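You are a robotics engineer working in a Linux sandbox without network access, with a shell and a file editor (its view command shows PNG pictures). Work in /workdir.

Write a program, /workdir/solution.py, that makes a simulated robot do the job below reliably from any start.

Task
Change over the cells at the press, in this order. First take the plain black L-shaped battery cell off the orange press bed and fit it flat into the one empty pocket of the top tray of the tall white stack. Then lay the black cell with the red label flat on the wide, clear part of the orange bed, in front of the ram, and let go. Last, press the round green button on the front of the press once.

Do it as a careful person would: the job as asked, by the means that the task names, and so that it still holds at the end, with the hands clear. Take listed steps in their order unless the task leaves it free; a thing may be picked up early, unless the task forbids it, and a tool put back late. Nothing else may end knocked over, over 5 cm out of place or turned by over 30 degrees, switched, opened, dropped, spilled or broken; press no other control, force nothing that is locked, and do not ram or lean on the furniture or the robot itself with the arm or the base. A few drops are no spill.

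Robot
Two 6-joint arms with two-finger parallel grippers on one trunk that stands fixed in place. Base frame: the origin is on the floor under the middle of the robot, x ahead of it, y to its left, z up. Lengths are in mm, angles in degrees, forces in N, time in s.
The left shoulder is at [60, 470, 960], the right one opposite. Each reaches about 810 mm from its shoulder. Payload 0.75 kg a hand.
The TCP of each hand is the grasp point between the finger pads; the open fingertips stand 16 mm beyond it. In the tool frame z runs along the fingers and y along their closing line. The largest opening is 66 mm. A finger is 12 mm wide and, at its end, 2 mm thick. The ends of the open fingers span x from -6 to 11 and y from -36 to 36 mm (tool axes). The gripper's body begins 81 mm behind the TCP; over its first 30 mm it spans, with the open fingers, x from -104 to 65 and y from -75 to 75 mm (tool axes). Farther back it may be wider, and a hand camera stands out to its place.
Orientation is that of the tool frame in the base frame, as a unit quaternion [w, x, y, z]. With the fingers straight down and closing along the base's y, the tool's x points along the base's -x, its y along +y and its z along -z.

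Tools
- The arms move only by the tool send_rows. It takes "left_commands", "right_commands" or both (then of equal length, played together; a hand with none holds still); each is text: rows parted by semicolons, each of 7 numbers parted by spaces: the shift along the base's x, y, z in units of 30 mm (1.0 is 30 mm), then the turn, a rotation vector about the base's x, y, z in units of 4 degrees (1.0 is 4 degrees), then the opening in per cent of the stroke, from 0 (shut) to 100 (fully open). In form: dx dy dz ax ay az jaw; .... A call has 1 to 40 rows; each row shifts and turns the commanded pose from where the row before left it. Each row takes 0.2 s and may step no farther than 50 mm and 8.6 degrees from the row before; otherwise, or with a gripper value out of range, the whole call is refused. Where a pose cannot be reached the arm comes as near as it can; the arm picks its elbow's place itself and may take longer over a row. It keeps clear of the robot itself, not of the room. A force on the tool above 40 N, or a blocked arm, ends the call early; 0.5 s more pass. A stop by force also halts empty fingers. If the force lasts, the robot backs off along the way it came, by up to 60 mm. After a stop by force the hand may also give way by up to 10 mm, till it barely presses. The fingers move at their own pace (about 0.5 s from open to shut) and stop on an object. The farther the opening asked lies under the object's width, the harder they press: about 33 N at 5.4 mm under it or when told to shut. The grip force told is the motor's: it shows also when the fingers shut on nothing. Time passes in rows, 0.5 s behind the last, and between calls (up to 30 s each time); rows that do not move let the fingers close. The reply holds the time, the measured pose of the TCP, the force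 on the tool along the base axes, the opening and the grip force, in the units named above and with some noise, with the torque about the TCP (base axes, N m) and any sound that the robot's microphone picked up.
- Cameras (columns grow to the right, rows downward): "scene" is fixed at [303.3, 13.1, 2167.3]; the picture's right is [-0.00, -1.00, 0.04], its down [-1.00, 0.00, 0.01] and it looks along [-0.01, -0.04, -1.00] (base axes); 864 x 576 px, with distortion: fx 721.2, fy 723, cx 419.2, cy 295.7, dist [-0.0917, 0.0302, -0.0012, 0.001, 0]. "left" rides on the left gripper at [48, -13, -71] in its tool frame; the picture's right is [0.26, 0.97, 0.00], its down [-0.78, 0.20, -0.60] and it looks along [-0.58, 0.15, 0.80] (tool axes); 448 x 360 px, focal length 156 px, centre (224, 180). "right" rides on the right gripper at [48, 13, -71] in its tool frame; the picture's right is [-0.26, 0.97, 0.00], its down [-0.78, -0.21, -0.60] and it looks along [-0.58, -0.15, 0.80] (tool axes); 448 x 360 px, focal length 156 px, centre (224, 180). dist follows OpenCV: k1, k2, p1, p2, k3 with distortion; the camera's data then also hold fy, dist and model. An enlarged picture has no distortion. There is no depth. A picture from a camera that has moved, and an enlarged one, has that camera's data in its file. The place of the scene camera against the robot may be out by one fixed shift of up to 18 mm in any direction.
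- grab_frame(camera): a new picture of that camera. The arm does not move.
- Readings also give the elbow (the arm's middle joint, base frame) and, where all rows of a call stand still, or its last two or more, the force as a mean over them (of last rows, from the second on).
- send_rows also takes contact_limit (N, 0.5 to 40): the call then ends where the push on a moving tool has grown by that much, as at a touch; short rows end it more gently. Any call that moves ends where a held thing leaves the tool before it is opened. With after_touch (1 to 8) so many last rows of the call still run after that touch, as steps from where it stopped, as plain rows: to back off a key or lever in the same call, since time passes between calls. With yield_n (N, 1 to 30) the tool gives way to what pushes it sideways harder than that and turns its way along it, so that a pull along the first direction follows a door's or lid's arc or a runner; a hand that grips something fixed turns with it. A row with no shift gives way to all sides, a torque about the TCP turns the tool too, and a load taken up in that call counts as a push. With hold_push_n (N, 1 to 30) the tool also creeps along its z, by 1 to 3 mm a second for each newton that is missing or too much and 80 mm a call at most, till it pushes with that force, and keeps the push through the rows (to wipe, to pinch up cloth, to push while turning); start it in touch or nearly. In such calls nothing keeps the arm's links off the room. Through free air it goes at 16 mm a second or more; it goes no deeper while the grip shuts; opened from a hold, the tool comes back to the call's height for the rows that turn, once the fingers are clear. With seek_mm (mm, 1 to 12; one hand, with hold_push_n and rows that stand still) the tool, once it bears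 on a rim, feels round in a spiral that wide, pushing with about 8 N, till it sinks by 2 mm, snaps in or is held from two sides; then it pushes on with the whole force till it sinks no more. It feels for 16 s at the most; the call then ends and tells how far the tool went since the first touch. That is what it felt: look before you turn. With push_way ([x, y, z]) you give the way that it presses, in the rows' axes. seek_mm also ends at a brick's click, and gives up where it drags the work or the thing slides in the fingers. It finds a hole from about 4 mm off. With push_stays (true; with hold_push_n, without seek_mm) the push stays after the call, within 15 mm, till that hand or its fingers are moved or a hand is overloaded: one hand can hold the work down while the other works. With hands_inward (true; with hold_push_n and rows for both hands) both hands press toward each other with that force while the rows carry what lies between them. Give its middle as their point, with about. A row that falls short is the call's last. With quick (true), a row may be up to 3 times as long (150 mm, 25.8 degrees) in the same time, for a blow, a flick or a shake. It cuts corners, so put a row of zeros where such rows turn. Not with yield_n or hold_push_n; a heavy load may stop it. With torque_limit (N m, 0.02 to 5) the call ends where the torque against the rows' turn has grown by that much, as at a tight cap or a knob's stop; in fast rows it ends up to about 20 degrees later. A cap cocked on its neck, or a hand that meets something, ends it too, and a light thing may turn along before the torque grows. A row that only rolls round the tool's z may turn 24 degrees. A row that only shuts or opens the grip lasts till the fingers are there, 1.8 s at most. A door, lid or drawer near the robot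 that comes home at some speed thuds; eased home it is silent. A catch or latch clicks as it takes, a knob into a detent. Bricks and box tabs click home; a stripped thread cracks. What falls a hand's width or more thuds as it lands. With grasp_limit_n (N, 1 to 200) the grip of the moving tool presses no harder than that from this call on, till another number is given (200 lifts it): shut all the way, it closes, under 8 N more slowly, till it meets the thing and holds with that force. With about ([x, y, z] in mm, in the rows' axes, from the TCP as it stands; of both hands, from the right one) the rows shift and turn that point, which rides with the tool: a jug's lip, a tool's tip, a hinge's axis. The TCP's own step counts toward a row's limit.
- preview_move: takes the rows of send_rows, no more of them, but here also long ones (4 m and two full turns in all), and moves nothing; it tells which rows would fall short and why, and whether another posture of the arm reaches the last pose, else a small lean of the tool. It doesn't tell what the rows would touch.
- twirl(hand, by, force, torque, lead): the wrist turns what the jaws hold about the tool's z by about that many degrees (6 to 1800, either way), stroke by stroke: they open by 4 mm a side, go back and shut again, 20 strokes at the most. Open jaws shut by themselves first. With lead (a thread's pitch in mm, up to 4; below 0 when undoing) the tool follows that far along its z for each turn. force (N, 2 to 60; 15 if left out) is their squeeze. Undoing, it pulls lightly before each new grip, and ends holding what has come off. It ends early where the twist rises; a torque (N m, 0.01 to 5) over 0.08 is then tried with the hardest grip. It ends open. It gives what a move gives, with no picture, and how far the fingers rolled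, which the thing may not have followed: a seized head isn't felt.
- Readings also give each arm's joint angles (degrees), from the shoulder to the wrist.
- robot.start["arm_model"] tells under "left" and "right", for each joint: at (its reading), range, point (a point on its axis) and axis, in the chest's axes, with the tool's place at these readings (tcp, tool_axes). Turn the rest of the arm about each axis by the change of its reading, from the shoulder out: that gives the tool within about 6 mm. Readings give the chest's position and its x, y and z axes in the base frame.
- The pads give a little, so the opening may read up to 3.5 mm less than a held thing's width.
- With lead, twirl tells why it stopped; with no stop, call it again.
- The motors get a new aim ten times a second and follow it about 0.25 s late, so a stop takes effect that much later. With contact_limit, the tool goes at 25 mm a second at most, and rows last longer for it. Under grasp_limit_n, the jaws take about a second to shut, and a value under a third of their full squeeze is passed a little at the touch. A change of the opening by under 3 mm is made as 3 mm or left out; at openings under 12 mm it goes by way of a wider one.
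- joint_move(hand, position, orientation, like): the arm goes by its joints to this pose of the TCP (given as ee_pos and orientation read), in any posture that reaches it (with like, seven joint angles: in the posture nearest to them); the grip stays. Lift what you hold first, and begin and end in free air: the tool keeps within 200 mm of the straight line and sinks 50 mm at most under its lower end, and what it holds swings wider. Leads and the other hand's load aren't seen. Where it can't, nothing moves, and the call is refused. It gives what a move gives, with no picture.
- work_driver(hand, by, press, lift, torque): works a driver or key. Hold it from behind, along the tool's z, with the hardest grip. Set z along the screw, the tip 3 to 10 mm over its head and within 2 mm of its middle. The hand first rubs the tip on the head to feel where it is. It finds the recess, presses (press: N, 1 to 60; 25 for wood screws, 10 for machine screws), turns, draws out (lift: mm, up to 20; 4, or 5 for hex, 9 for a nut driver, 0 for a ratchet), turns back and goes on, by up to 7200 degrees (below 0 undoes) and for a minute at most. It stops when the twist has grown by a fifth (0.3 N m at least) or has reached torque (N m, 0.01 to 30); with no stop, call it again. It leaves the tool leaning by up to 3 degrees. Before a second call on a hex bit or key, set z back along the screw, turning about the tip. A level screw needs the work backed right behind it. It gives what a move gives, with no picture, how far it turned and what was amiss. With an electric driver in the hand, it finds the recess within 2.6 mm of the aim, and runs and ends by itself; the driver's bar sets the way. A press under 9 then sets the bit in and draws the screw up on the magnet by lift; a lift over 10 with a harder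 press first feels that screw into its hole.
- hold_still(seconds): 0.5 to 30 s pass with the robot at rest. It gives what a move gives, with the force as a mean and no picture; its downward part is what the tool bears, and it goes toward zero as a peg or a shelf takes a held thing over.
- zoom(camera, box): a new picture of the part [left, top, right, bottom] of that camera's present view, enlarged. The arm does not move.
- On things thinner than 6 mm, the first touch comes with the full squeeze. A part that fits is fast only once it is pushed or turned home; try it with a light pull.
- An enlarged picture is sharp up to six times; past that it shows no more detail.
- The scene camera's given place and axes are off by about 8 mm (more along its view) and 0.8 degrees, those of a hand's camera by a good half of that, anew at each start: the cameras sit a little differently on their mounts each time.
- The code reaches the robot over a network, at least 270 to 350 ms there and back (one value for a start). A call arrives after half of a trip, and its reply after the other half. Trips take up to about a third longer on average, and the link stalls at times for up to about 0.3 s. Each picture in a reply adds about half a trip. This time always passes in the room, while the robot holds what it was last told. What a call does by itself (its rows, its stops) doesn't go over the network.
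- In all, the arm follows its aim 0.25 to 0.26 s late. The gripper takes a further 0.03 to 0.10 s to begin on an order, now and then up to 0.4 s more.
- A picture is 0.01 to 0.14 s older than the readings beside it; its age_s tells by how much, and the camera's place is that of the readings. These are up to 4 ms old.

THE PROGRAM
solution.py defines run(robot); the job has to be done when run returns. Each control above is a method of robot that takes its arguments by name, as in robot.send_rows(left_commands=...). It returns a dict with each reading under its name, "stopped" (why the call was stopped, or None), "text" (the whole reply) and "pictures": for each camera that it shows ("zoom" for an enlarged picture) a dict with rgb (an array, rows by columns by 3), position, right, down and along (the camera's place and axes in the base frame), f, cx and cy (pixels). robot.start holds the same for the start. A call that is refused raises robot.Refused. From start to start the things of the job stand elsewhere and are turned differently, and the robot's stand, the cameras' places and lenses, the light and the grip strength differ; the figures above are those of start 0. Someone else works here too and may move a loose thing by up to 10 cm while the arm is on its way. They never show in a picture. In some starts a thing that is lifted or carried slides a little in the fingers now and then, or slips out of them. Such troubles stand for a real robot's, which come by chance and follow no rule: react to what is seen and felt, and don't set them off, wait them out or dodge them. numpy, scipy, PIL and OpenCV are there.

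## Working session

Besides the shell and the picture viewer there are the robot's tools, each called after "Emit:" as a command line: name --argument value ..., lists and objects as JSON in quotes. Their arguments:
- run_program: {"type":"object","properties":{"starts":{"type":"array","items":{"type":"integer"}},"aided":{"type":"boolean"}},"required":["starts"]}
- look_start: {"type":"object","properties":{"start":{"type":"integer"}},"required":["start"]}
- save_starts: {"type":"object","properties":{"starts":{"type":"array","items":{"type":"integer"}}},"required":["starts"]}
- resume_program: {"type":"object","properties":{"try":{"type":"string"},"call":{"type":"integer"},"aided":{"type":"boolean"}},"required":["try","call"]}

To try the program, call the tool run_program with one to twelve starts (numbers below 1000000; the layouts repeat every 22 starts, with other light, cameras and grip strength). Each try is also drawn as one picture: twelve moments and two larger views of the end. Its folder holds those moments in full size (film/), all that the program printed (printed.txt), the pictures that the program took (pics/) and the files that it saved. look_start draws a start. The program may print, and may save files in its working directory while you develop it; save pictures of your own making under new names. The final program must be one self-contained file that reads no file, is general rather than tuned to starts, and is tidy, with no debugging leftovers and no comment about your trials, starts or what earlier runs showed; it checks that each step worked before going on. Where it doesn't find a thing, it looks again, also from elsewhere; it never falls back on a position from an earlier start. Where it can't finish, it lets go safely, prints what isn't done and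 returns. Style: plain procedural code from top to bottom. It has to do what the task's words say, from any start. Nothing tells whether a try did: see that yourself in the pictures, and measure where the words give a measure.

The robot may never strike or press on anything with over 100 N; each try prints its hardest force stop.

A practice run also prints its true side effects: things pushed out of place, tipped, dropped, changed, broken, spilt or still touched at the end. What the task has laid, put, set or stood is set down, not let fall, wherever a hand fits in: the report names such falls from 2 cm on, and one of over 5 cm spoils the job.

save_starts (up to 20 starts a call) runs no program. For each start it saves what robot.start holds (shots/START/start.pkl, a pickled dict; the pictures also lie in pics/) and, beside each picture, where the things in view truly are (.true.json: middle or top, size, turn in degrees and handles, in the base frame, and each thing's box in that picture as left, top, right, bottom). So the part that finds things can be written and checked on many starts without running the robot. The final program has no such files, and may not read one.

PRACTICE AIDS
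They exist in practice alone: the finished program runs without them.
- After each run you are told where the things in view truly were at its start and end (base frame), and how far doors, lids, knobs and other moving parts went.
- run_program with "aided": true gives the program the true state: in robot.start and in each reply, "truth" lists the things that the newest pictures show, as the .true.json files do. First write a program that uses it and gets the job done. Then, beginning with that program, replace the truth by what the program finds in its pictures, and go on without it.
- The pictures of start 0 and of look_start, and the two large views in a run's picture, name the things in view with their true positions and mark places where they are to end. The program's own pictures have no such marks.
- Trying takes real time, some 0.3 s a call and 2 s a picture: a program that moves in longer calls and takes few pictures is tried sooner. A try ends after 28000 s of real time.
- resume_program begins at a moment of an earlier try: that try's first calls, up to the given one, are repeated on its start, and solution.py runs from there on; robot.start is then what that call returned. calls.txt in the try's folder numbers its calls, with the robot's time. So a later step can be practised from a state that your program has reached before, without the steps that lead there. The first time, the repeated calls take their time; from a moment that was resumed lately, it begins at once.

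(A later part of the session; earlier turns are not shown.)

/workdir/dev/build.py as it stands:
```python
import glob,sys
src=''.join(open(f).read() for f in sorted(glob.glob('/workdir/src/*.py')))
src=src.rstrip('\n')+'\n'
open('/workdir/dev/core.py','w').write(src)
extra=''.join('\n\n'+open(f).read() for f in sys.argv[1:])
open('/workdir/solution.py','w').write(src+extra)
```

View /workdir/v/a.png

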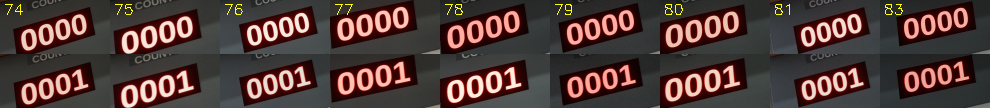

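View /workdir/runs/046_start82/film.png

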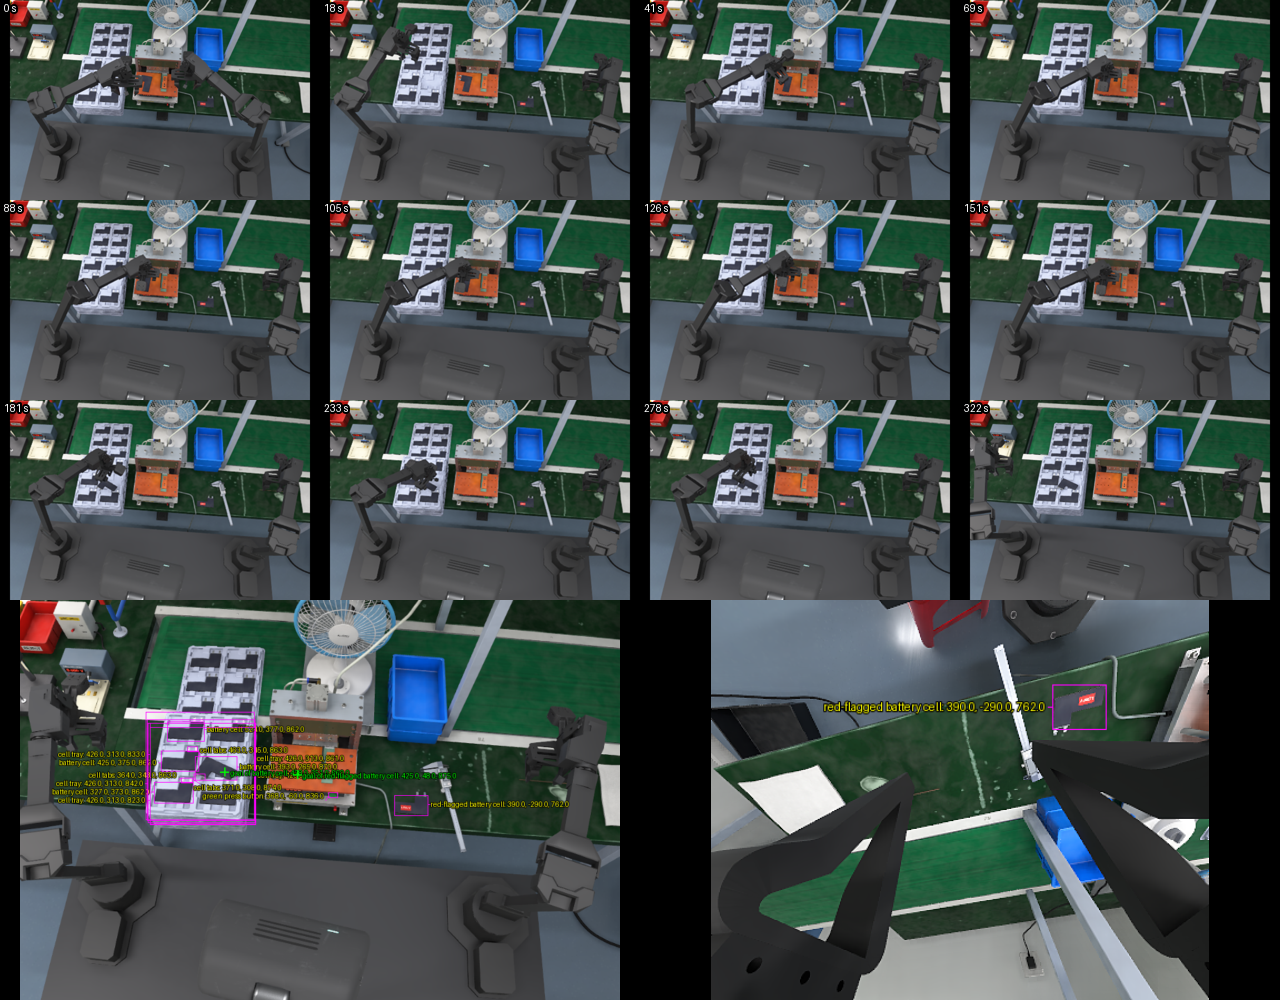

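```bash
cd /workdir; sed -n 330,700p solution.py
```

```text
def holding(arm):
    return arm["opening"] < GRIP_WIDTH and abs(reading(arm, "grip_width") - GRIP_WIDTH + 1.5) < 5


def park(arm):
    """Lift the hand and take it out to its side, clear of the work and of the scene camera's view."""
    here, rest = true_pose(arm), hand_pose([330, 540 * arm["side"], 1060], 0)
    if norm(here[:3, 3] - rest[:3, 3]) > 60:
        lifted = within_reach(arm, raised(here, max(0, 1000 - here[2, 3])))
        move(arm, lifted, pose(rest[:3, 3] - lifted[:3, 3]) @ lifted, rest)


# ---------------------------------------------------------------- pictures

def camera_pose(picture):
    result = pose(picture["position"])
    axes = np.transpose([picture["right"], picture["down"], picture["along"]])
    result[:3, :3] = Rotation.from_matrix(axes).as_matrix()
    return result


def pixels(picture, points):
    """Where points, given in the camera's frame, show in the picture."""
    middle = np.array([picture["cx"], picture["cy"]]) - 0.5
    return points[..., :2] / np.maximum(points[..., 2:], 1.0) * picture["f"] + middle


def sample(image, places, outside=None):
    places = np.clip(places, -1e4, 1e4).astype(np.float32)
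    border = cv2.BORDER_REPLICATE if outside is None else cv2.BORDER_CONSTANT
    return cv2.remap(image, places[..., 0], places[..., 1], cv2.INTER_LINEAR,
                     borderMode=border, borderValue=outside or 0)


def take(robot, camera, points=None):
    """A picture without distortion, enlarged round points given in the camera's frame.
    Its 'eye' is the camera's pose and its 'clear' marks the pixels that are not hidden."""
    whole = robot.start["pictures"][camera]
    size = np.array(whole["rgb"].shape[1::-1])
    corner, span = np.zeros(2), size
    if points is not None:
        places = np.clip(pixels(whole, points), 0, size)
        low, high = places.min(0), places.max(0)
        span = size * np.clip(((high - low) / size).max(), 0.2, 1)
        corner = np.clip((low + high - span) / 2, 0, size - span)
    box = [int(round(edge)) for edge in (*corner, *(corner + span))]
    picture = dict(robot.zoom(camera=camera, box=box)["pictures"]["zoom"])
    picture["eye"] = camera_pose(picture)
    picture["clear"] = np.ones(picture["rgb"].shape[:2], np.float32)
    return picture


def hide(picture, points, margin):
    """Leave out the part of a picture that a body covers, given by its corners in the room."""
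    corners = pixels(picture, apply(inv(picture["eye"]), points)).clip(-2e4, 2e4).astype(np.int32)
    picture["clear"] = picture["clear"].copy()
    hull = cv2.convexHull(corners)
    cv2.fillConvexPoly(picture["clear"], hull, 0)
    cv2.polylines(picture["clear"], [hull], True, 0, int(2 * picture["f"] * np.radians(margin)) + 1)


def look_down(robot):
    """The scene camera's picture of the work area."""
    area = [[WORK_MIDDLE[0] + x, WORK_MIDDLE[1] + y, LEVEL["bench"]]
            for x in (-WORK_REACH / 2, WORK_REACH / 2) for y in (-WORK_REACH, WORK_REACH)]
    return take(robot, "scene", apply(inv(camera_pose(robot.start["pictures"]["scene"])), area))


def look(arm):
    """A picture of the hand's camera, with the fingers left out."""
    picture, tool = take(arm["robot"], arm["hand"]), true_pose(arm)
    picture["eye"] = tool @ arm["mount"]
    finger = FINGER_HULL + [0, reading(arm, "grip_width") / 2, 0]
    for side in (-1, 1):
        hide(picture, apply(tool, finger * [1, side, 1]), 1.3 if arm["calibrated"] else 4.5)
    return picture


def contrast(picture, ground):
    """An image in which that ground is bright and a black thing on it is dark."""
    red, green, blue = cv2.split(picture["rgb"].astype(np.float32))
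    if ground == "bed":
        return red - blue
    if ground in ("bench", "button"):
        return 3 * np.maximum(green - (red + blue) / 2, -12)
    return 100 * np.log((red + green + blue) / 3 + 10)


def unlikeness(picture, cell):
    """An image that is dark where the picture has the colour of this cell, whatever lies round it."""
    rgb = picture["rgb"].astype(np.float32)
    face = sample(rgb, pixels(picture, apply(inv(picture["eye"]) @ cell, BARE_FACE))[None])[0]
    return norm(rgb - np.median(face, axis=0), axis=2)


def ground_map(picture, ground):
    """+1 where the picture shows that ground's colour, -1 where it shows something else."""
    red, green, blue = cv2.split(cv2.GaussianBlur(picture["rgb"].astype(np.float32), (0, 0), 1))
    white = np.minimum(np.minimum(red, green), blue)
    greenness = (green - np.maximum(red, blue)) / (green + 10)
    shares = {"bed": ((red - blue) / (red + 20) - 0.28) / 0.08,
              "tray": (white / np.percentile(white, 97) - 0.52) / 0.08,
              "bench": (greenness - 0.03) / 0.05, "button": (greenness - 0.3) / 0.08}
    shares["any"] = np.max([shares["bed"], shares["tray"], shares["bench"]], axis=0)
    return np.clip(shares[ground], -1, 1) * picture["clear"]


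def search(picture, ground, shapes, place, reach, turn):
    """Match flat shapes in the plane of 'place', within a reach and a turn of it. Each shape
    is an outline with what is expected inside and round it: the ground (+) or not (-).
    Returns the best pose and its score, which is 1 for a whole and perfect match."""
    grain = 2.0 if reach < 150 else 3.0
    half = int((max(norm(shape[0], axis=1).max() for shape in shapes) + 12) / grain)
    cells = int(reach / grain)
    x, y = np.meshgrid(*[np.arange(-cells - half, cells + half + 1) * grain] * 2)
    places = pixels(picture, apply(inv(picture["eye"]) @ place, np.dstack([x, y, 0 * x])))
    view = sample(ground_map(picture, ground), places, outside=0.0)
    pattern = np.zeros((2 * half + 1,) * 2, np.float32)
    for corners, inside, around in shapes:
        inner = np.zeros(pattern.shape, np.uint8)
        cv2.fillPoly(inner, [np.round((corners / grain + half) * 16).astype(np.int32)], 1, shift=4)
        ring = (cv2.distanceTransform(1 - inner, cv2.DIST_L2, 3) * grain <= 10) & (inner == 0)
        pattern += (inside * (inner / inner.sum()) + around * ring / ring.sum()) / 2 / len(shapes)

    def match(yaw):
        turned = cv2.warpAffine(pattern, cv2.getRotationMatrix2D((half, half), -yaw, 1), pattern.shape)
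        scores = cv2.matchTemplate(view, turned, cv2.TM_CCORR)
        row, column = np.unravel_index(scores.argmax(), scores.shape)
        return float(scores.max()), (column - cells) * grain, (row - cells) * grain, yaw

    rough = max(match(float(yaw)) for yaw in range(-turn, turn + 1, 5))
    score, x, y, yaw = max(match(rough[3] + step) for step in range(-2, 3))
    return place @ pose([x, y, 0], [0, 0, yaw]), score


def outline(shape, low, high, offsets=((0, 0, 0),)):
    """Edge points of slabs: their lower and upper rim, the way along them and the way outward."""
    points, ways = [], []
    for start, end in zip(shape, shape[1:]):
        length = norm(end - start)
        for along in np.arange(3.5, length - 3, 2.5):
            points.append([*(start + (end - start) * along / length), 0])
            ways.append([*(end - start) / length, 0])
    points = np.vstack([np.add(points, offset) for offset in offsets])
    ways = np.tile(ways, (len(offsets), 1))
    return points + [0, 0, low], points + [0, 0, high], ways, np.cross(ways, [0, 0, 1])


def finger_edges(opening):
    points, ways, outward = [], [], []
    for mirror in ([1, -1, 1], [1, 1, 1]):
        for start, end, out, count in FINGER_EDGES:
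            points += list((np.linspace(start, end, count) + [0, opening / 2, 0]) * mirror)
            ways += [np.subtract(end, start) * mirror / norm(np.subtract(end, start))] * count
            outward += [np.multiply(out, mirror)] * count
    return np.array(points), np.array(points), np.array(ways), np.array(outward)


def find_steps(image, places, normals, reach):
    """The strongest rise of the image along each normal: how far off it lies, and its height."""
    offsets = np.arange(-reach - 1.5, reach + 1.6, 0.5)
    lines = places[:, None] + offsets[:, None] * normals[:, None]
    sideways = (normals[:, ::-1] * [1, -1])[:, None]
    profile = np.mean([sample(image, lines + k * sideways) for k in (-2, -1, 0, 1, 2)], axis=0)
    rise = profile[:, 4:] - profile[:, :-4]
    peak = rise[:, 1:-1].argmax(axis=1) + 1
    before, top, after = (rise[np.arange(len(rise)), peak + k] for k in (-1, 0, 1))
    fine = np.clip((before - after) / np.minimum(before - 2 * top + after, -1e-6), -2, 2) / 4
    return offsets[2:-2][peak] + fine, top * (top >= np.maximum(before, after))


def fit(picture, image, edges, guess, doubt):
    """Refine a thing's pose so that its edges lie on rises of the image. 'doubt' tells how far
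    the guess may be off along and about the thing's axes. Returns the pose, the share of the
    visible edge points that agree with it, and their number."""
    low, high, ways, outward = edges
    start, doubt = inv(picture["eye"]) @ guess, np.array(doubt, float)
    change = np.zeros(6)
    for reach in (doubt[:3].max() + 2) * np.array([1, 0.7, 0.45, 0.3, 0.15, 0, 0]):
        frame = start @ pose(change[:3], change[3:])
        facing = np.sum((inv(frame)[:3, 3] - high) * outward, axis=1) > 0
        points = np.where(facing[:, None], low, high)
        places = pixels(picture, apply(frame, points))
        seen = sample(picture["clear"], places[None], outside=0.0)[0] > 0.99
        seen &= apply(frame, points)[:, 2] > 20
        if seen.sum() < 15:
            return guess, 0.0, 0
        points, places = points[seen], places[seen]
        normals = (pixels(picture, apply(frame, points + ways[seen])) - places)[:, ::-1] * [1, -1]
        away = pixels(picture, apply(frame, points + outward[seen])) - places
        normals *= (np.sign(np.sum(normals * away, axis=1)) / norm(normals, axis=1))[:, None]
        scale = picture["f"] / np.median(apply(frame, points)[:, 2])
        span = max(2.5, reach * scale)
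        offsets, heights = find_steps(image, places, normals, round(span))
        strong = heights > max(8, 0.25 * np.percentile(heights, 70))
        found = places + offsets[:, None] * normals
        noise = max(0.35, 0.15 * scale, (span - 2.5) / 4)

        def misses(trial):
            moved = pixels(picture, apply(start @ pose(trial[:3], trial[3:]), points))
            return np.sum((moved - found) * normals, axis=1)

        def cost(trial):
            gaps = misses(trial)[strong] / noise
            return np.concatenate([np.sign(gaps) * np.sqrt(np.log1p(gaps ** 2)) / 2, trial / doubt])

        change = least_squares(cost, change, x_scale=doubt, max_nfev=15).x
    agree = strong & (abs(misses(change)) < max(1.0, 0.5 * scale))
    return guess @ pose(change[:3], change[3:]), agree.mean(), int(agree.sum())


# ---------------------------------------------------------------- finding things

def work_area(ground, yaw=0):
    return pose([*WORK_MIDDLE, LEVEL[ground]], [0, 0, yaw])


def view_pose(arm, point, distance, lean=15):
    """The hand at a distance from a point, pointing at it from the shoulder's side."""
    return within_reach(arm, hand_pose(point, bearing(arm, point), lean) @ pose([0, 0, -distance]))


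def survey(arm, find, *details):
    """Seek a thing with the scene camera and, failing that, with the hand's from above."""
    park(arm)
    for across in (None, None, 300, 0, -150):
        if across is None:
            found = find(look_down(arm["robot"]), *details)
        else:
            move(arm, view_pose(arm, [WORK_MIDDLE[0], across * arm["side"], LEVEL["bed"]], 230))
            found = find(look(arm), *details)
        if found is not None:
            return found
    return None


def find_bed(picture):
    """The press bed as a ground: its name, its pose and what it looks like."""
    shapes = [(BED, 1, -1)]
    found, score = search(picture, "bed", shapes, work_area("bed"), WORK_REACH, 40)
    if score < 0.45:
        return None
    return {"name": "bed", "pose": found, "reach": 170, "slack": 3.0, "shapes": shapes,
            "colour": "any", "edges": outline(BED, -BED_THICK, 0)}


def match_tray(picture, place, reach):
    """The tray with five cells and an empty pocket, as a ground, with the score of the match."""
    trays = []
    for empty, pocket in enumerate(POCKETS):
        filled = np.delete(POCKETS, empty, axis=0)
        shapes = [(CELL + other[:2], -1, 1) for other in filled] + [(CELL + pocket[:2], 2, 0)]
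        found, score = search(picture, "tray", shapes, place, reach, 5)
        trays.append({"name": "tray", "pose": found, "reach": 160, "slack": 1.2, "shapes": shapes,
                      "edges": outline(CELL, *CELL_RIMS, filled), "filled": filled, "pocket": pocket,
                      "score": score})
    return max(trays, key=lambda tray: tray["score"])


def find_tray(picture):
    cell, _ = search(picture, "tray", [(CELL, -1, 1)], work_area("tray"), WORK_REACH, 180)
    tray = match_tray(picture, work_area("tray", heading(cell)), WORK_REACH)
    return tray if tray["score"] > 0.4 else None


def has_label(picture, cell):
    places = pixels(picture, apply(inv(picture["eye"]) @ cell, LABEL))
    red, green, blue = sample(picture["rgb"].astype(np.float32), places[None])[0].T
    return np.mean(red > 1.35 * np.maximum(green, blue) + 15) > 0.15


def search_cell(picture, ground, place, reach, turn):
    return search(picture, ground.get("colour", ground["name"]), [(CELL, -1, 1)], place, reach, turn)


def match_cell(picture, ground, labelled):
    """The best match of a loose cell, with or without the label, on a ground."""
    picture = dict(picture)
    for pocket in ground.get("filled", []):
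        hide(picture, apply(ground["pose"], CELL_HULL + pocket), 0)
    for _ in range(4):
        rough, score = search_cell(picture, ground, ground["pose"], ground["reach"], 180)
        if score < 0.35:
            break
        cell = measure_cell(picture, ground, rough, [6, 6, 6, 4, 4, 4])
        if cell is not None and has_label(picture, cell) == labelled:
            return cell, score
        hide(picture, apply(rough, CELL_HULL), 0)
    return None, 0.0


def find_cell(picture, grounds, labelled):
    """The ground on which the loose cell lies, and its rough pose."""
    matches = [(*match_cell(picture, ground, labelled), ground) for ground in grounds]
    cell, score, ground = max(matches, key=lambda match: match[1])
    return None if cell is None else (ground, cell)


def fix(arm, picture, ground, anew=False):
    """Correct the hand's error by where the bed or the tray shows in its picture. It is sought
    widely if asked for anew, or if it is not where it was expected."""
    if "edges" not in ground:
        return True
    name, edges = ground["name"], ground["edges"]
    image = contrast(picture, name) * (-1 if name == "bed" else 1)
    fits = []
    for doubt in ([4, 4, 4, 2, 2, 2], [8, 8, 5, 3, 3, 3], [15, 15, 8, 3, 3, 3]):
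        fits.append(fit(picture, image, edges, ground["pose"], doubt))
        if fits[-1][1] > 0.7:
            break
    anew = anew or max(share for _, share, _ in fits) < 0.5
    if anew:
        guess, _ = search(picture, name, ground["shapes"], ground["pose"], 70, 10)
        fits += [fit(picture, image, edges, guess @ pose(turn=tilt), [10, 10, 10, 4, 4, 4])
                 for tilt in ([0, 0, 0], [4, 0, 0], [-4, 0, 0], [0, 4, 0], [0, -4, 0])]
    seen, share, count = max(fits, key=lambda result: result[2])
    if share < 0.5 or count < (40 if anew else 25):
        return False
    arm["error"] = difference(read_pose(arm), ground["pose"] @ inv(seen) @ true_pose(arm))
    ground[arm["hand"]] = arm["error"]
    picture["eye"] = true_pose(arm) @ arm["mount"]
    return True


def recall(arm, ground):
    """Take up the hand's error that was last measured over a ground."""
    arm["error"] = ground.get(arm["hand"], arm["error"])


def measure_cell(picture, ground, guess, doubt):
    """The exact pose of a cell that shows against a ground near the guess, or None."""
    edges = outline(CELL, *CELL_RIMS)
    cell, share, count = fit(picture, contrast(picture, ground["name"]), edges, guess, doubt)
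    if share > 0.7 and count > 25:
        return cell
    cell, share, count = fit(picture, unlikeness(picture, guess), edges, guess, doubt)
    return cell if share > 0.7 and count > 25 else None


def calibrate_camera(arm, ground, spot):
    """Find where the camera sits on the hand from its view of the fingers over a bright spot."""
    fits = []
    for distance in (45, 35, 60):
        travel(arm, view_pose(arm, spot, distance) @ pose([distance / 2 + 10, 0, 0]))
        edges = finger_edges(reading(arm, "grip_width"))
        around = [[x, y, z] for x, z in ((22, 16), (-22, -18)) for y in (-55, 55)]
        picture = take(arm["robot"], arm["hand"], apply(inv(arm["mount"]), around))
        picture["eye"] = arm["mount"]
        image = contrast(picture, ground["name"])
        fits.append(fit(picture, image, edges, np.eye(4), [5, 5, 5, 0.5, 0.5, 0.5]))
        if fits[-1][1] > 0.6:
            break
    fingers, share, _ = max(fits, key=lambda result: result[1])
    if share > 0.4:
        arm["error"] = ground[arm["hand"]] = difference(read_pose(arm), true_pose(arm) @ fingers)
        arm["mount"], arm["calibrated"] = inv(fingers) @ arm["mount"], True


def visit_bed(arm, bed):
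    """Look at the bed from above and measure the hand's place by it."""
    for distance in (130, 170, 100):
        travel(arm, view_pose(arm, apply(bed["pose"], CLEAR_SPOT / 2), distance))
        if fix(arm, look(arm), bed, anew=True):
            return True
    return False


def visit_tray(arm, rough):
    """Look at the tray from above: which pocket is empty, and where the hand is over it."""
```

```bash
cd /workdir; sed -n 700,1010p solution.py; cat dev/wrap.py; cat dev/t30.py; ls runs/046_start82 runs/046_start82/pics | head -30
```

```text
    """Look at the tray from above: which pocket is empty, and where the hand is over it."""
    for distance in (200, 240, 160):
        travel(arm, view_pose(arm, rough["pose"][:3, 3], distance, lean=5))
        picture = look(arm)
        tray = match_tray(picture, rough["pose"], 160)
        pitch = [np.ptp(POCKETS[:, 0]), np.ptp(POCKETS[:, 1]) / 2, 1]
        rows = np.round(apply(inv(rough["pose"]), tray["pose"][:3, 3]) / pitch)
        tray["pose"] = rough["pose"] @ pose(rows * pitch)
        if fix(arm, picture, tray, anew=True):
            check = match_tray(picture, tray["pose"], 6)
            if check["score"] > 0.6 and (check["pocket"] == tray["pocket"]).all():
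                return tray
    return None


# ---------------------------------------------------------------- moving a cell

def track_cell(picture, ground, guess):
    """The exact pose of a loose cell that still lies at or near the guess, or None."""
    cell = measure_cell(picture, ground, guess, [4, 4, 3, 2, 2, 2])
    if cell is None:
        rough, _ = search_cell(picture, ground, guess, 22, 10)
        cell = measure_cell(picture, ground, rough, [6, 6, 6, 4, 4, 4])
    return cell


def locate(arm, grounds, labelled, ground, guess):
    """Find the loose cell: at the guess, then near it, then anywhere.
    Returns its ground, its exact pose and the picture that shows it."""
    if guess is not None:
        picture = look(arm)
        cell = track_cell(picture, ground, guess) if fix(arm, picture, ground) else None
        if cell is not None:
            return ground, cell, picture
    for _ in range(3):
        if guess is None:
            ground, guess = survey(arm, find_cell, grounds, labelled) or (None, None)
        if guess is None:
            break
        recall(arm, ground)
        for distance in (110, 150):
            travel(arm, above_obstacles(arm, view_pose(arm, guess[:3, 3], distance)))
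            picture = look(arm)
            if fix(arm, picture, ground, anew=True):
                cell, _ = match_cell(picture, ground, labelled)
                if cell is not None:
                    return ground, cell, picture
        guess = None
    return None, None, None


def plan_grip(arm, cell, targets, picture, ground, failed):
    """Choose how to hold the cell across its long arm, so that the hand has reach and room at
    both ends and the fingertips come down on free ground. Returns the cost, the hand's pose in
    the cell's frame, the opening to come down with, the target and the choice made."""
    free, plans = ground_map(picture, ground["name"]), []
    for flip in (0, 180):
        for lean in (0, 8, -8, 15, -15, 22, 28, -22):
            lift = TIP_HALF_WIDTH * abs(np.sin(np.radians(lean)))
            grip = hand_pose(GRIP_POINT + [0, 0, lift], flip, lean)
            arrival, target = min((strain(arm, posture(arm, raised(place, 10) @ grip)) + rank, rank)
                                  for rank, place in enumerate(targets))
            for aside in (0, -4.5, 4.5, -9, 9):
                opening = min(STROKE, GRIP_WIDTH + 12 + 2 * abs(aside))
                tips = GRIP_POINT + [[x, aside + side * (opening / 2 + 1), 0]
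                                     for x in (-5, 0, 5) for side in (-1, 1)]
                places = pixels(picture, apply(inv(picture["eye"]) @ cell, tips))
                blocked = np.mean(sample(free, places[None], outside=0.0) < -0.5)
                start, choice = pose([0, aside, 0]) @ grip, (flip, lean, aside)
                cost = (strain(arm, posture(arm, raised(cell, 10) @ start)) + arrival + 20 * blocked
                        + ((lean - 5) / 15) ** 2 + abs(aside) / 9 + 6 * failed.count(choice))
                plans.append((cost, start, opening, targets[target], choice))
    return min(plans, key=lambda plan: plan[0])


def pick(arm, cell, grip, opening, ground):
    """Bring the fingertips down on the ground beside the cell, grip it and lift it.
    Returns the cell's pose in the hand, or None with the hand empty and clear."""
    stopped = travel(arm, within_reach(arm, raised(cell @ grip, HOVER)))
    settled, stalled, depth = False, False, 0
    for _ in range(9):
        picture = look(arm)
        fix(arm, picture, ground)
        cell = track_cell(picture, ground, cell)
        if stopped or cell is None:
            break
        along, across, above = apply(inv(cell), true_pose(arm)[:3, 3]) - grip[:3, 3]
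        lined_up = abs(along) < 7 and abs(across) < 4
        settled = lined_up and above < (4 if stalled else -0.5)
        if settled:
            break
        depth = min(depth + 2, 7) if lined_up and above < 18 else 0
        arm["opening"], level = opening, read_pose(arm)[2, 3]
        stopped = move(arm, raised(cell @ grip, -depth or 10), touch=depth > 0)
        stalled = depth > 0 and level - read_pose(arm)[2, 3] < 0.5
    if settled:
        move(arm, true_pose(arm))
        held = inv(true_pose(arm)) @ cell @ pose([0, grip[1, 3] - GRIP_POINT[1], 0])
        set_opening(arm, 0)
        if holding(arm):
            move(arm, within_reach(arm, raised(true_pose(arm), HOVER)))
        if holding(arm):
            return held
    let_go(arm)
    return None


def let_go(arm):
    """Open a little where the hand is, lift it clear and open it fully."""
    if arm["opening"] < GRIP_WIDTH:
        set_opening(arm, GRIP_WIDTH + 4)
    move(arm, raised(true_pose(arm), 12), within_reach(arm, raised(true_pose(arm), HOVER)))
    set_opening(arm, STROKE)


def look_with_cell(arm, ground, held):
    """Measure the hand's pose over the ground; returns the cell's pose in the hand."""
    picture, tool = look(arm), true_pose(arm)
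    image, edges = contrast(picture, ground["name"]), outline(CELL, *CELL_RIMS)
    near, far = (fit(picture, image, edges, tool @ held, doubt)
                 for doubt in ([3, 1.5, 0.7, 1, 1.5, 1], [8, 1.5, 2, 1, 6, 1]))
    cell, share, count = far if far[1] > near[1] + 0.25 else near
    if share > 0.55 and count > 25:
        held = inv(tool) @ cell
    hide(picture, apply(tool @ held, CELL_HULL), 1.5)
    fix(arm, picture, ground)
    return held


def put(arm, held, target, ground):
    """Carry the cell over the target, line it up, set it down and let go.
    Returns False if it left the fingers before that."""
    recall(arm, ground)
    travel(arm, within_reach(arm, raised(target, HOVER) @ inv(held)))
    stalled = False
    for step in range(12):
        if not holding(arm):
            break
        held = look_with_cell(arm, ground, held)
        miss = difference(target, true_pose(arm) @ held)
        off = max(norm(miss[:2]), norm(miss[3:5]) / 2.5, abs(miss[5])) / ground["slack"] / (1 + step / 8)
        if miss[2] < (4.5 if stalled else 2.5) and off < 2:
            break
        down, level = (miss[2] < 18 and off < 1) or step > 9, read_pose(arm)[2, 3]
        move(arm, raised(target, -1.5 if down else 12) @ inv(held), touch=down)
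        stalled = down and level - read_pose(arm)[2, 3] < 0.5
    kept = holding(arm)
    let_go(arm)
    return kept


def lies_in_pocket(cell, pocket):
    corners = apply(inv(pocket) @ cell, np.c_[CELL, 0 * CELL[:, 0]])
    return abs(corners[:, :2] - CELL).max() < 5.5 and corners[:, 2].max() < 2.2


def lies_on_bed(cell, spot):
    corners = apply(inv(spot) @ cell, np.c_[CELL, 0 * CELL[:, 0]])
    return abs(corners[:, :2]).max() < CLEAR_REACH and corners[:, 2].max() < 4


def transfer(arm, labelled, grounds, goal, targets, lies_right):
    """Move a cell to one of the targets on the goal's ground, until it is seen to lie right."""
    ground, cell, failed = None, None, []
    for tries_left in range(12, -1, -1):
        ground, cell, picture = locate(arm, grounds, labelled, ground, cell)
        if cell is None:
            return False
        if ground is goal and lies_right(cell, targets[0]):
            return True
        cost, grip, opening, target, choice = plan_grip(arm, cell, targets, picture, ground, failed)
        if cost > 60 or not tries_left:
            return False
        held = pick(arm, cell, grip, opening, ground)
        if held is None:
            failed.append(choice)
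        else:
            ground, cell = (goal, target) if put(arm, held, target, goal) else (None, None)


# ---------------------------------------------------------------- the button

def look_at(arm, points):
    """An enlarged picture of the hand's camera round points in the room."""
    eye = true_pose(arm) @ arm["mount"]
    picture = take(arm["robot"], arm["hand"], apply(inv(eye), points))
    picture["eye"] = eye
    return picture


def measure_button(arm, guess):
    """The pose of the green disc near a guess, or None."""
    picture = look_at(arm, apply(guess, [[x, y, 0] for x in (-42, 42) for y in (-42, 42)]))
    outward = np.array([[np.cos(angle), np.sin(angle), 0] for angle in np.radians(range(0, 360, 8))])
    rim = BUTTON_RADIUS * outward
    rough, score = search(picture, "button", [(rim[:, :2], 1, -1)], guess, 30, 0)
    rough[:3, :3] = guess[:3, :3]
    edges = rim, rim, np.cross([0, 0, 1], outward), outward
    face, share, _ = fit(picture, -contrast(picture, "button"), edges, rough, [3, 3, 3, 0.3, 0.3, 0.1])
    return face if score > 0.4 and share > 0.6 else None


def read_counter(arm, face):
    """Which parts of the press's stroke counter are lit, at two pixels a millimetre."""
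    low, high = COUNTER
    x, y = np.meshgrid(np.arange(low[0], high[0], 0.5), np.arange(low[1], high[1], 0.5), indexing="ij")
    points = apply(face, np.dstack([x, y, 0 * x + low[2]]))
    picture = look_at(arm, points.reshape(-1, 3))
    red = sample(picture["rgb"], pixels(picture, apply(inv(picture["eye"]), points)))[..., 0]
    return (red > max(120, 0.75 * np.percentile(red, 98))).astype(np.uint8)


def counter_changed(before, after):
    """Whether a digit has changed, however the two views are laid on each other."""
    def unmatched(first, second):
        return int(np.sum(first > cv2.dilate(second, np.ones((3, 3), np.uint8))))

    shifted = [np.roll(after, (x, y), (0, 1)) for x in range(-6, 7) for y in range(-8, 9)]
    least = min(unmatched(before, other) + unmatched(other, before) for other in shifted)
    return min(before.sum(), after.sum()) > 100 and least > 15


def before_button(face, distance):
    """The hand with the leading corner of its fingertips this far before the button's middle."""
    lean = np.radians(abs(BUTTON_LEAN))
    corner = TIP_HALF_WIDTH * np.array([np.cos(lean), 0, -np.sin(lean)])
    return face @ hand_pose([0, 0, distance] - corner, 0, BUTTON_LEAN)


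def face_button(arm, face):
    """Line the open fingers up before the button; returns its pose, or None."""
    for step in range(6):
        move(arm, before_button(face, STANDOFF))
        face = measure_button(arm, face)
        if face is None:
            break
        if norm(difference(true_pose(arm), before_button(face, STANDOFF))[:3]) < 1.5 + step / 2:
            break
    return face


def press_button(arm, bed):
    """Press the green button, and a second time only if the press neither clicked nor counted."""
    expected = bed["pose"] @ pose(BUTTON, [0, -90, 0])
    travel(arm, before_button(expected, 70))
    for distance in (35, 50, 25):
        move(arm, before_button(expected, distance))
        face = measure_button(arm, expected)
        if face is not None:
            break
    done = False
    for depth in (6, 9, 12):
        face = None if face is None else face_button(arm, face)
        if face is None:
            break
        set_opening(arm, 0)
        count, arm["sounds"] = read_counter(arm, face), ""
        move(arm, before_button(face, -depth), touch=True, pace=PRESS_PACE)
        back_off(arm, (STANDOFF + depth) * face[:3, 2])
        move(arm, before_button(face, STANDOFF))
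        done = counter_changed(count, read_counter(arm, face)) or "click" in arm["sounds"]
        set_opening(arm, STROKE)
        if done:
            break
    move(arm, before_button(expected, 70))
    return done


# ---------------------------------------------------------------- the job

def change_over(left, right, obstacles):
    """Do the three steps in their order; returns what is not done, or None."""
    park(left)
    park(right)
    bed = survey(left, find_bed)
    if not bed:
        return "all three steps, as the press bed was not found"
    obstacles += [(bed["pose"], *box) for box in PRESS_BOXES]
    tray = survey(left, find_tray)
    tray = tray and visit_tray(left, tray)
    if not tray:
        return "all three steps, as the empty pocket was not found"
    obstacles.append((tray["pose"], *STACK_BOX))
    bench = {"name": "bench", "pose": work_area("bench"), "reach": WORK_REACH}

    pocket = tray["pose"] @ pose(tray["pocket"])
    calibrate_camera(left, tray, pocket[:3, 3])
    if not transfer(left, False, [bed, tray, bench], tray, [pocket], lies_in_pocket):
        return "all three steps, as the plain cell could not be brought into its pocket"
    park(left)

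    spot = bed["pose"] @ pose(CLEAR_SPOT)
    spots = [yawed(spot, yaw) for yaw in (-90, 0, 180, 90)]
    if not visit_bed(right, bed):
        return "the red-label cell and the button, as the right hand did not find the bed"
    calibrate_camera(right, bed, spot[:3, 3])
    if not transfer(right, True, [bench, bed], bed, spots, lies_on_bed):
        return "the red-label cell and the button, as the cell could not be laid on the bed"

    if not press_button(right, bed):
        return "the green button, as it was not found or the press did not answer to it"
    return None


def run(robot):
    obstacles = []
    left, right = make_arm(robot, "left", obstacles), make_arm(robot, "right", obstacles)
    missing = change_over(left, right, obstacles)
    park(left)
    park(right)
    print(f"Not done: {missing}." if missing else "Done.")
# ---- development wrapper: records all calls and traces the steps
import pickle as _pk, time as _tm, traceback as _tb
np.set_printoptions(precision=1, suppress=True, linewidth=200)
_LOG = []; _OUT = []
def _say(*a):
    _OUT.append(' '.join(str(x) for x in a))
class _Rec:
    def __init__(s, r): s.r = r; s.start = r.start; s.Refused = r.Refused
    def __getattr__(s, n):
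        def f(**k):
            out = getattr(s.r, n)(**k)
            _LOG.append((n, k, out))
            if out.get('stopped'): _say('  STOP', len(_LOG), out['stopped'])
            for l in out.get('text', '').split('\n'):
                if 'sound' in l.lower() or 'heard' in l.lower(): _say('  SOUND', len(_LOG), l[:200])
            return out
        return f
def _p(f):
    if f is None: return None
    return np.r_[f[:3, 3], heading(f), np.degrees(f[:2, 2]) * np.sign(f[2, 2])]
def _hook(name, show):
    old = globals()[name]
    def f(*a, **k):
        out = old(*a, **k)
        try: _say('%3d %s' % (len(_LOG), name + ('@%.0f' % a[0]['reply']['clock'] if name in ('move', 'set_opening') else '')), show(out, *a, **k))
        except Exception as e: _say(name, 'hook failed', repr(e))
        return out
    globals()[name] = f
_FITS = []
_fit = fit
def fit(picture, image, edges, guess, doubt):
    out = _fit(picture, image, edges, guess, doubt)
    _FITS.append((len(_LOG), dict(picture), edges, guess, out)); return out
_lf = lambda: '%.2f/%d' % _FITS[-1][4][1:]
_hook('find_bed', lambda o, p: o and _p(o['pose']))
_hook('match_tray', lambda o, *a: (_p(o['pose']), o['pocket'][:2], round(o['score'], 2)))
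_hook('match_cell', lambda o, p, g, *a: (g['name'], _p(o[0]), round(o[1], 2)))
_hook('fix', lambda o, arm, p, g, anew=False: (g['name'], o, arm['error'], 'edges' in g and '%.2f/%d' % max((f[4][1:] for f in _FITS[-(6 if anew else 1):]), key=lambda r: r[1])))
_hook('measure_cell', lambda o, *a: (_p(o), _lf()))
_hook('calibrate_camera', lambda o, arm, *a: (arm['calibrated'], arm['mount'][:3, 3], _lf()))
_hook('plan_grip', lambda o, *a: (round(o[0], 1), o[2], _p(o[3]), o[4]))
_hook('move', lambda o, arm, *g, touch=False, **k: (arm['hand'][0] + 'T' * bool(touch), _p(g[-1] @ pose(TIP)), 'miss', difference(g[-1], true_pose(arm)), 'w', float(reading(arm, 'grip_width')), 'e%d' % reading(arm, 'joint angles')[3], 'F', reading(arm, 'contact_force').round()))
_hook('set_opening', lambda o, arm, w: (w, float(reading(arm, 'grip_width')), float(reading(arm, 'gripper_force'))))
_hook('pick', lambda o, *a: o is not None)
_hook('put', lambda o, *a: o)
_hook('lies_in_pocket', lambda o, c, p: (bool(o), _p(inv(p) @ c)))
_hook('lies_on_bed', lambda o, c, p: (bool(o), _p(inv(p) @ c)))
_hook('measure_button', lambda o, arm, g: (o is not None and (inv(g) @ o)[:3, 3], _lf()))
_hook('counter_changed', lambda o, a, b: (bool(o), int(a.sum()), int(b.sum())))
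_hook('press_button', lambda o, *a: o)
_run = run
def run(robot):
    t = _tm.process_time()
    try: _run(_Rec(robot))
    except Exception: _say(_tb.format_exc()); print(_tb.format_exc()[-900:])
    finally:
        _say('cpu', _tm.process_time() - t)
        if type(robot).__name__ != 'Replay':
            _pk.dump((robot.start, _LOG), open('log.pkl', 'wb'))
            open('trace.txt', 'w').write('\n'.join(_OUT).replace('array(', '').replace('np.float64', '').replace('np.True_', 'True').replace(',', '').replace("'", '').replace('(', '').replace(')', '').replace('   ', ' ').replace('  ', ' ') + '\n')
from util import *
import sys, json
d=sys.argv[1]; first=int(sys.argv[2])
ims=[];lab=[]
for p in sorted(glob.glob(d+'/pics/*_zoom.png')):
    n=int(p.split('/')[-1][:3])
    if n<first: continue
    j=json.load(open(p[:-4]+'.json'))
    print(n,np.round(j['position']),np.round(j['along'],2))
    if j['position'][2]<1500: ims.append(cv2.imread(p)[...,::-1].copy()); lab.append(str(n))
grid(ims,4,330,'v/a.png',lab)
runs/046_start82:
calls.txt
film
film.png
pics
printed.txt
solution.py

runs/046_start82/pics:
000_left.json
000_left.png
000_right.json
000_right.png
000_scene.json
000_scene.png
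005_zoom.json
005_zoom.png
006_zoom.json
006_zoom.png
009_zoom.json
009_zoom.png
012_zoom.json
012_zoom.png
015_zoom.json
015_zoom.png
018_zoom.json
018_zoom.png
021_zoom.json
021_zoom.png
023_zoom.json
```

```bash
cd /workdir; cp solution.py dev/final_046.py; python3 dev/build.py dev/wrap.py; python3 dev/t30.py runs/046_start82 15 | head -70
```

```text
15 [-238.  -38. 2072.] [ 0.42  0.03 -0.9 ]
18 [ 339.  119. 1046.] [ 0.66 -0.39 -0.65]
21 [ 447.   54. 1012.] [-0.47  0.   -0.88]
23 [454.  51. 986.] [-0.45 -0.05 -0.89]
26 [454.  50. 976.] [-0.45 -0.05 -0.89]
33 [ 457.   49. 1006.] [-0.45 -0.04 -0.89]
36 [ 455.   53. 1010.] [-0.45 -0.07 -0.89]
38 [454.  55. 990.] [-0.45 -0.07 -0.89]
41 [456.  54. 977.] [-0.45 -0.08 -0.89]
48 [ 456.   51. 1008.] [-0.45 -0.08 -0.89]
51 [ 457.   62. 1010.] [-0.45 -0.07 -0.89]
53 [454.  65. 987.] [-0.46 -0.07 -0.89]
56 [455.  64. 979.] [-0.44 -0.08 -0.89]
58 [456.  62. 978.] [-0.44 -0.08 -0.89]
61 [454.  63. 971.] [-0.44 -0.08 -0.89]
70 [ 455.   61. 1037.] [-0.44 -0.08 -0.89]
72 [ 466.   62. 1017.] [-0.56 -0.07 -0.82]
75 [466.  58. 967.] [-0.58 -0.04 -0.81]
82 [ 467.   57. 1000.] [-0.58 -0.04 -0.81]
84 [ 451.  102. 1033.] [-0.42 -0.5  -0.76]
88 [ 441.  113. 1065.] [-0.43 -0.49 -0.76]
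90 [ 456.   66. 1011.] [-0.47 -0.06 -0.88]
93 [453.  60. 984.] [-0.46 -0.06 -0.89]
95 [454.  60. 977.] [-0.45 -0.06 -0.89]
102 [ 457.   59. 1012.] [-0.45 -0.05 -0.89]
105 [ 467.   66. 1005.] [-0.57 -0.06 -0.82]
107 [468.  65. 982.] [-0.57 -0.05 -0.82]
109 [466.  64. 965.] [-0.57 -0.05 -0.82]
121 [-238.  -38. 2072.] [ 0.42  0.03 -0.9 ]
123 [ 296.  304. 1042.] [ 0.76 -0.18 -0.62]
126 [374. 209. 984.] [ 0.25  0.72 -0.65]
128 [378. 203. 961.] [ 0.23  0.71 -0.66]
130 [380. 201. 954.] [ 0.25  0.7  -0.67]
132 [378. 200. 950.] [ 0.26  0.69 -0.67]
139 [378. 198. 987.] [ 0.27  0.69 -0.68]
141 [373. 206. 986.] [ 0.22  0.72 -0.66]
144 [374. 204. 963.] [ 0.21  0.72 -0.66]
146 [376. 206. 950.] [ 0.21  0.71 -0.67]
153 [377. 206. 987.] [ 0.21  0.71 -0.67]
155 [424. 308. 994.] [-0.22 -0.59 -0.78]
157 [424. 319. 965.] [-0.2  -0.63 -0.75]
160 [422. 318. 954.] [-0.19 -0.63 -0.76]
166 [422. 318. 991.] [-0.18 -0.63 -0.75]
169 [403. 214. 986.] [ 0.08  0.66 -0.75]
171 [399. 208. 969.] [ 0.08  0.66 -0.75]
173 [399. 208. 955.] [ 0.09  0.66 -0.75]
180 [399. 209. 990.] [ 0.09  0.65 -0.75]
182 [395. 188. 978.] [ 0.16  0.82 -0.56]
184 [396. 185. 954.] [ 0.15  0.82 -0.56]
186 [395. 185. 942.] [ 0.15  0.81 -0.56]
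193 [396. 184. 978.] [ 0.15  0.81 -0.56]
```

Emit:
run_program --starts '[82,80]' --aided true

```text
start 82: the program ran to its end; ended at 234 s after 91 calls; force stops 1, the hardest at 40 N; side effects: none; picture: runs/047_start82/film.png
truly, at the start (base frame, mm): battery cell middle [421.0, 62.0, 877.0], turned -7.0 degrees; top tray middle right pocket top [429.0, 251.0, 860.0], turned -89.0 degrees; red-flagged battery cell middle [390.0, -290.0, 762.0], turned -90.0 degrees; orange press bed top [425.0, 48.0, 875.0], turned -90.0 degrees; green press button middle [368.0, -60.0, 836.0], slid to -0.0 (shut 0.0, open 3.0); battery cell middle [330.0, 249.0, 862.0], turned -89.0 degrees; cell tabs middle [368.0, 219.0, 863.0], turned to 12.7 degrees (shut 0.0, open 20.0); press power switch middle [348.0, -70.0, 789.0], turned to 22.0 degrees (shut -22.0, open 22.0); press ram middle [529.0, 0.0, 931.0], slid to 0.0 (shut 0.0, open 10.0); cell tabs middle [456.0, 95.0, 878.0], turned to 18.0 degrees (shut 0.0, open 20.0); cell tabs middle [364.0, 343.0, 863.0], turned to 17.4 degrees (shut 0.0, open 20.0); battery cell middle [327.0, 372.0, 862.0], turned -89.0 degrees; cell tray middle [426.0, 313.0, 861.0], turned -89.0 degrees; cell tray middle [426.0, 313.0, 852.0], turned -89.0 degrees; cell tabs middle [427.0, -321.0, 762.0], turned to -0.0 degrees (shut 0.0, open 20.0); cell tray middle [426.0, 313.0, 842.0], turned -89.0 degrees
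truly, at the end (base frame, mm): battery cell middle [429.0, 250.0, 862.0], turned -89.0 degrees; top tray middle right pocket top [430.0, 251.0, 860.0], turned -89.0 degrees; red-flagged battery cell middle [425.0, 48.0, 877.0], turned -90.0 degrees; orange press bed top [425.0, 48.0, 875.0], turned -90.0 degrees; green press button middle [368.0, -60.0, 836.0], slid to -0.0 (shut 0.0, open 3.0); battery cell middle [327.0, 373.0, 862.0], turned -89.0 degrees; battery cell middle [426.0, 375.0, 862.0], turned -89.0 degrees; cell tabs middle [365.0, 343.0, 863.0], turned to 17.4 degrees (shut 0.0, open 20.0); cell tabs middle [464.0, 345.0, 863.0], turned to 17.4 degrees (shut 0.0, open 20.0); cell tray middle [427.0, 313.0, 861.0], turned -89.0 degrees; cell tray middle [426.0, 313.0, 852.0], turned -89.0 degrees; battery cell middle [525.0, 377.0, 862.0], turned -89.0 degrees; cell tray middle [426.0, 313.0, 842.0], turned -89.0 degrees; cell tray middle [426.0, 313.0, 833.0], turned -89.0 degrees; cell tray middle [426.0, 313.0, 823.0], turned -89.0 degrees; digital caliper middle [393.0, -390.0, 763.0], turned -167.0 degrees
truly, parts that move: green press button slides from 0 (shut) to 3 (open) mm: -0 at the start, -0 to 3 on the way, -0 at the end; cell tabs turns from 0 (shut) to 20 (open) degrees: 12.7 at the start, 12.7 to 12.7 on the way, 12.7 at the end; press power switch turns from -22 (shut) to 22 (open) degrees: 22 at the start, 22 to 22 on the way, 22 at the end; press ram slides from 0 (shut) to 10 (open) mm: 0 at the start, 0 to 0 on the way, 0 at the end; cell tabs turns from 0 (shut) to 20 (open) degrees: 18 at the start, 18 to 18 on the way, 18 at the end; cell tabs turns from 0 (shut) to 20 (open) degrees: 17.4 at the start, 17.4 to 17.4 on the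 way, 17.4 at the end; cell tabs turns from 0 (shut) to 20 (open) degrees: -0 at the start, -0 to -0 on the way, -0 at the end; cell tabs turns from 0 (shut) to 20 (open) degrees: 17.4 at the start, 17.4 to 17.4 on the way, 17.4 at the end
Done.

start 80: the program ran to its end; ended at 221 s after 91 calls; force stops 0; side effects: none; picture: runs/047_start80/film.png
truly, at the start (base frame, mm): battery cell middle [432.0, 38.0, 877.0], turned -110.0 degrees; top tray middle right pocket top [429.0, 251.0, 860.0], turned -89.0 degrees; red-flagged battery cell middle [390.0, -290.0, 762.0], turned -90.0 degrees; orange press bed top [425.0, 48.0, 875.0], turned -90.0 degrees; green press button middle [368.0, -60.0, 836.0], slid to -0.0 (shut 0.0, open 3.0); cell tabs middle [368.0, 219.0, 863.0], turned to 12.7 degrees (shut 0.0, open 20.0); battery cell middle [330.0, 249.0, 862.0], turned -89.0 degrees; cell tabs middle [364.0, 343.0, 863.0], turned to 17.4 degrees (shut 0.0, open 20.0); cell tabs middle [456.0, -3.0, 878.0], turned to 18.0 degrees (shut 0.0, open 20.0); cell tray middle [426.0, 313.0, 861.0], turned -89.0 degrees; counter reset button middle [371.0, -8.0, 836.0], slid to -0.0 (shut 0.0, open 2.0); cell tray middle [426.0, 313.0, 852.0], turned -89.0 degrees; battery cell middle [327.0, 373.0, 862.0], turned -88.0 degrees; cell tray middle [426.0, 313.0, 842.0], turned -89.0 degrees; press ram middle [529.0, 0.0, 931.0], slid to 0.0 (shut 0.0, open 10.0); battery cell middle [527.0, 253.0, 862.0], turned -89.0 degrees
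truly, at the end (base frame, mm): battery cell middle [429.0, 253.0, 862.0], turned -89.0 degrees; top tray middle right pocket top [431.0, 251.0, 860.0], turned -89.0 degrees; red-flagged battery cell middle [426.0, 48.0, 877.0], turned -90.0 degrees; orange press bed top [425.0, 48.0, 875.0], turned -90.0 degrees; green press button middle [368.0, -60.0, 836.0], slid to -0.0 (shut 0.0, open 3.0); battery cell middle [327.0, 373.0, 862.0], turned -88.0 degrees; cell tabs middle [365.0, 343.0, 863.0], turned to 17.4 degrees (shut 0.0, open 20.0); battery cell middle [426.0, 375.0, 862.0], turned -88.0 degrees; cell tabs middle [464.0, 346.0, 863.0], turned to 17.3 degrees (shut 0.0, open 20.0); cell tray middle [428.0, 313.0, 861.0], turned -89.0 degrees; cell tray middle [428.0, 313.0, 852.0], turned -88.0 degrees; battery cell middle [525.0, 377.0, 862.0], turned -89.0 degrees; cell tray middle [427.0, 313.0, 842.0], turned -88.0 degrees; cell tray middle [426.0, 313.0, 833.0], turned -89.0 degrees; cell tray middle [426.0, 313.0, 823.0], turned -89.0 degrees; cell tray middle [426.0, 313.0, 814.0], turned -89.0 degrees
truly, parts that move: green press button slides from 0 (shut) to 3 (open) mm: -0 at the start, -0 to 3 on the way, -0 at the end; cell tabs turns from 0 (shut) to 20 (open) degrees: 12.7 at the start, 12.7 to 12.7 on the way, 12.7 at the end; cell tabs turns from 0 (shut) to 20 (open) degrees: 17.4 at the start, 17.4 to 17.4 on the way, 17.4 at the end; cell tabs turns from 0 (shut) to 20 (open) degrees: 18 at the start, 18 to 18 on the way, 18 at the end; counter reset button slides from 0 (shut) to 2 (open) mm: -0 at the start, -0 to -0 on the way, -0 at the end; press ram slides from 0 (shut) to 10 (open) mm: 0 at the start, 0 to 0 on the way, 0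 at the end; press power switch turns from -22 (shut) to 22 (open) degrees: 22 at the start, 22 to 22 on the way, 22 at the end; cell tabs turns from 0 (shut) to 20 (open) degrees: 17.4 at the start, 17.4 to 17.4 on the way, 17.4 at the end
Done.
```

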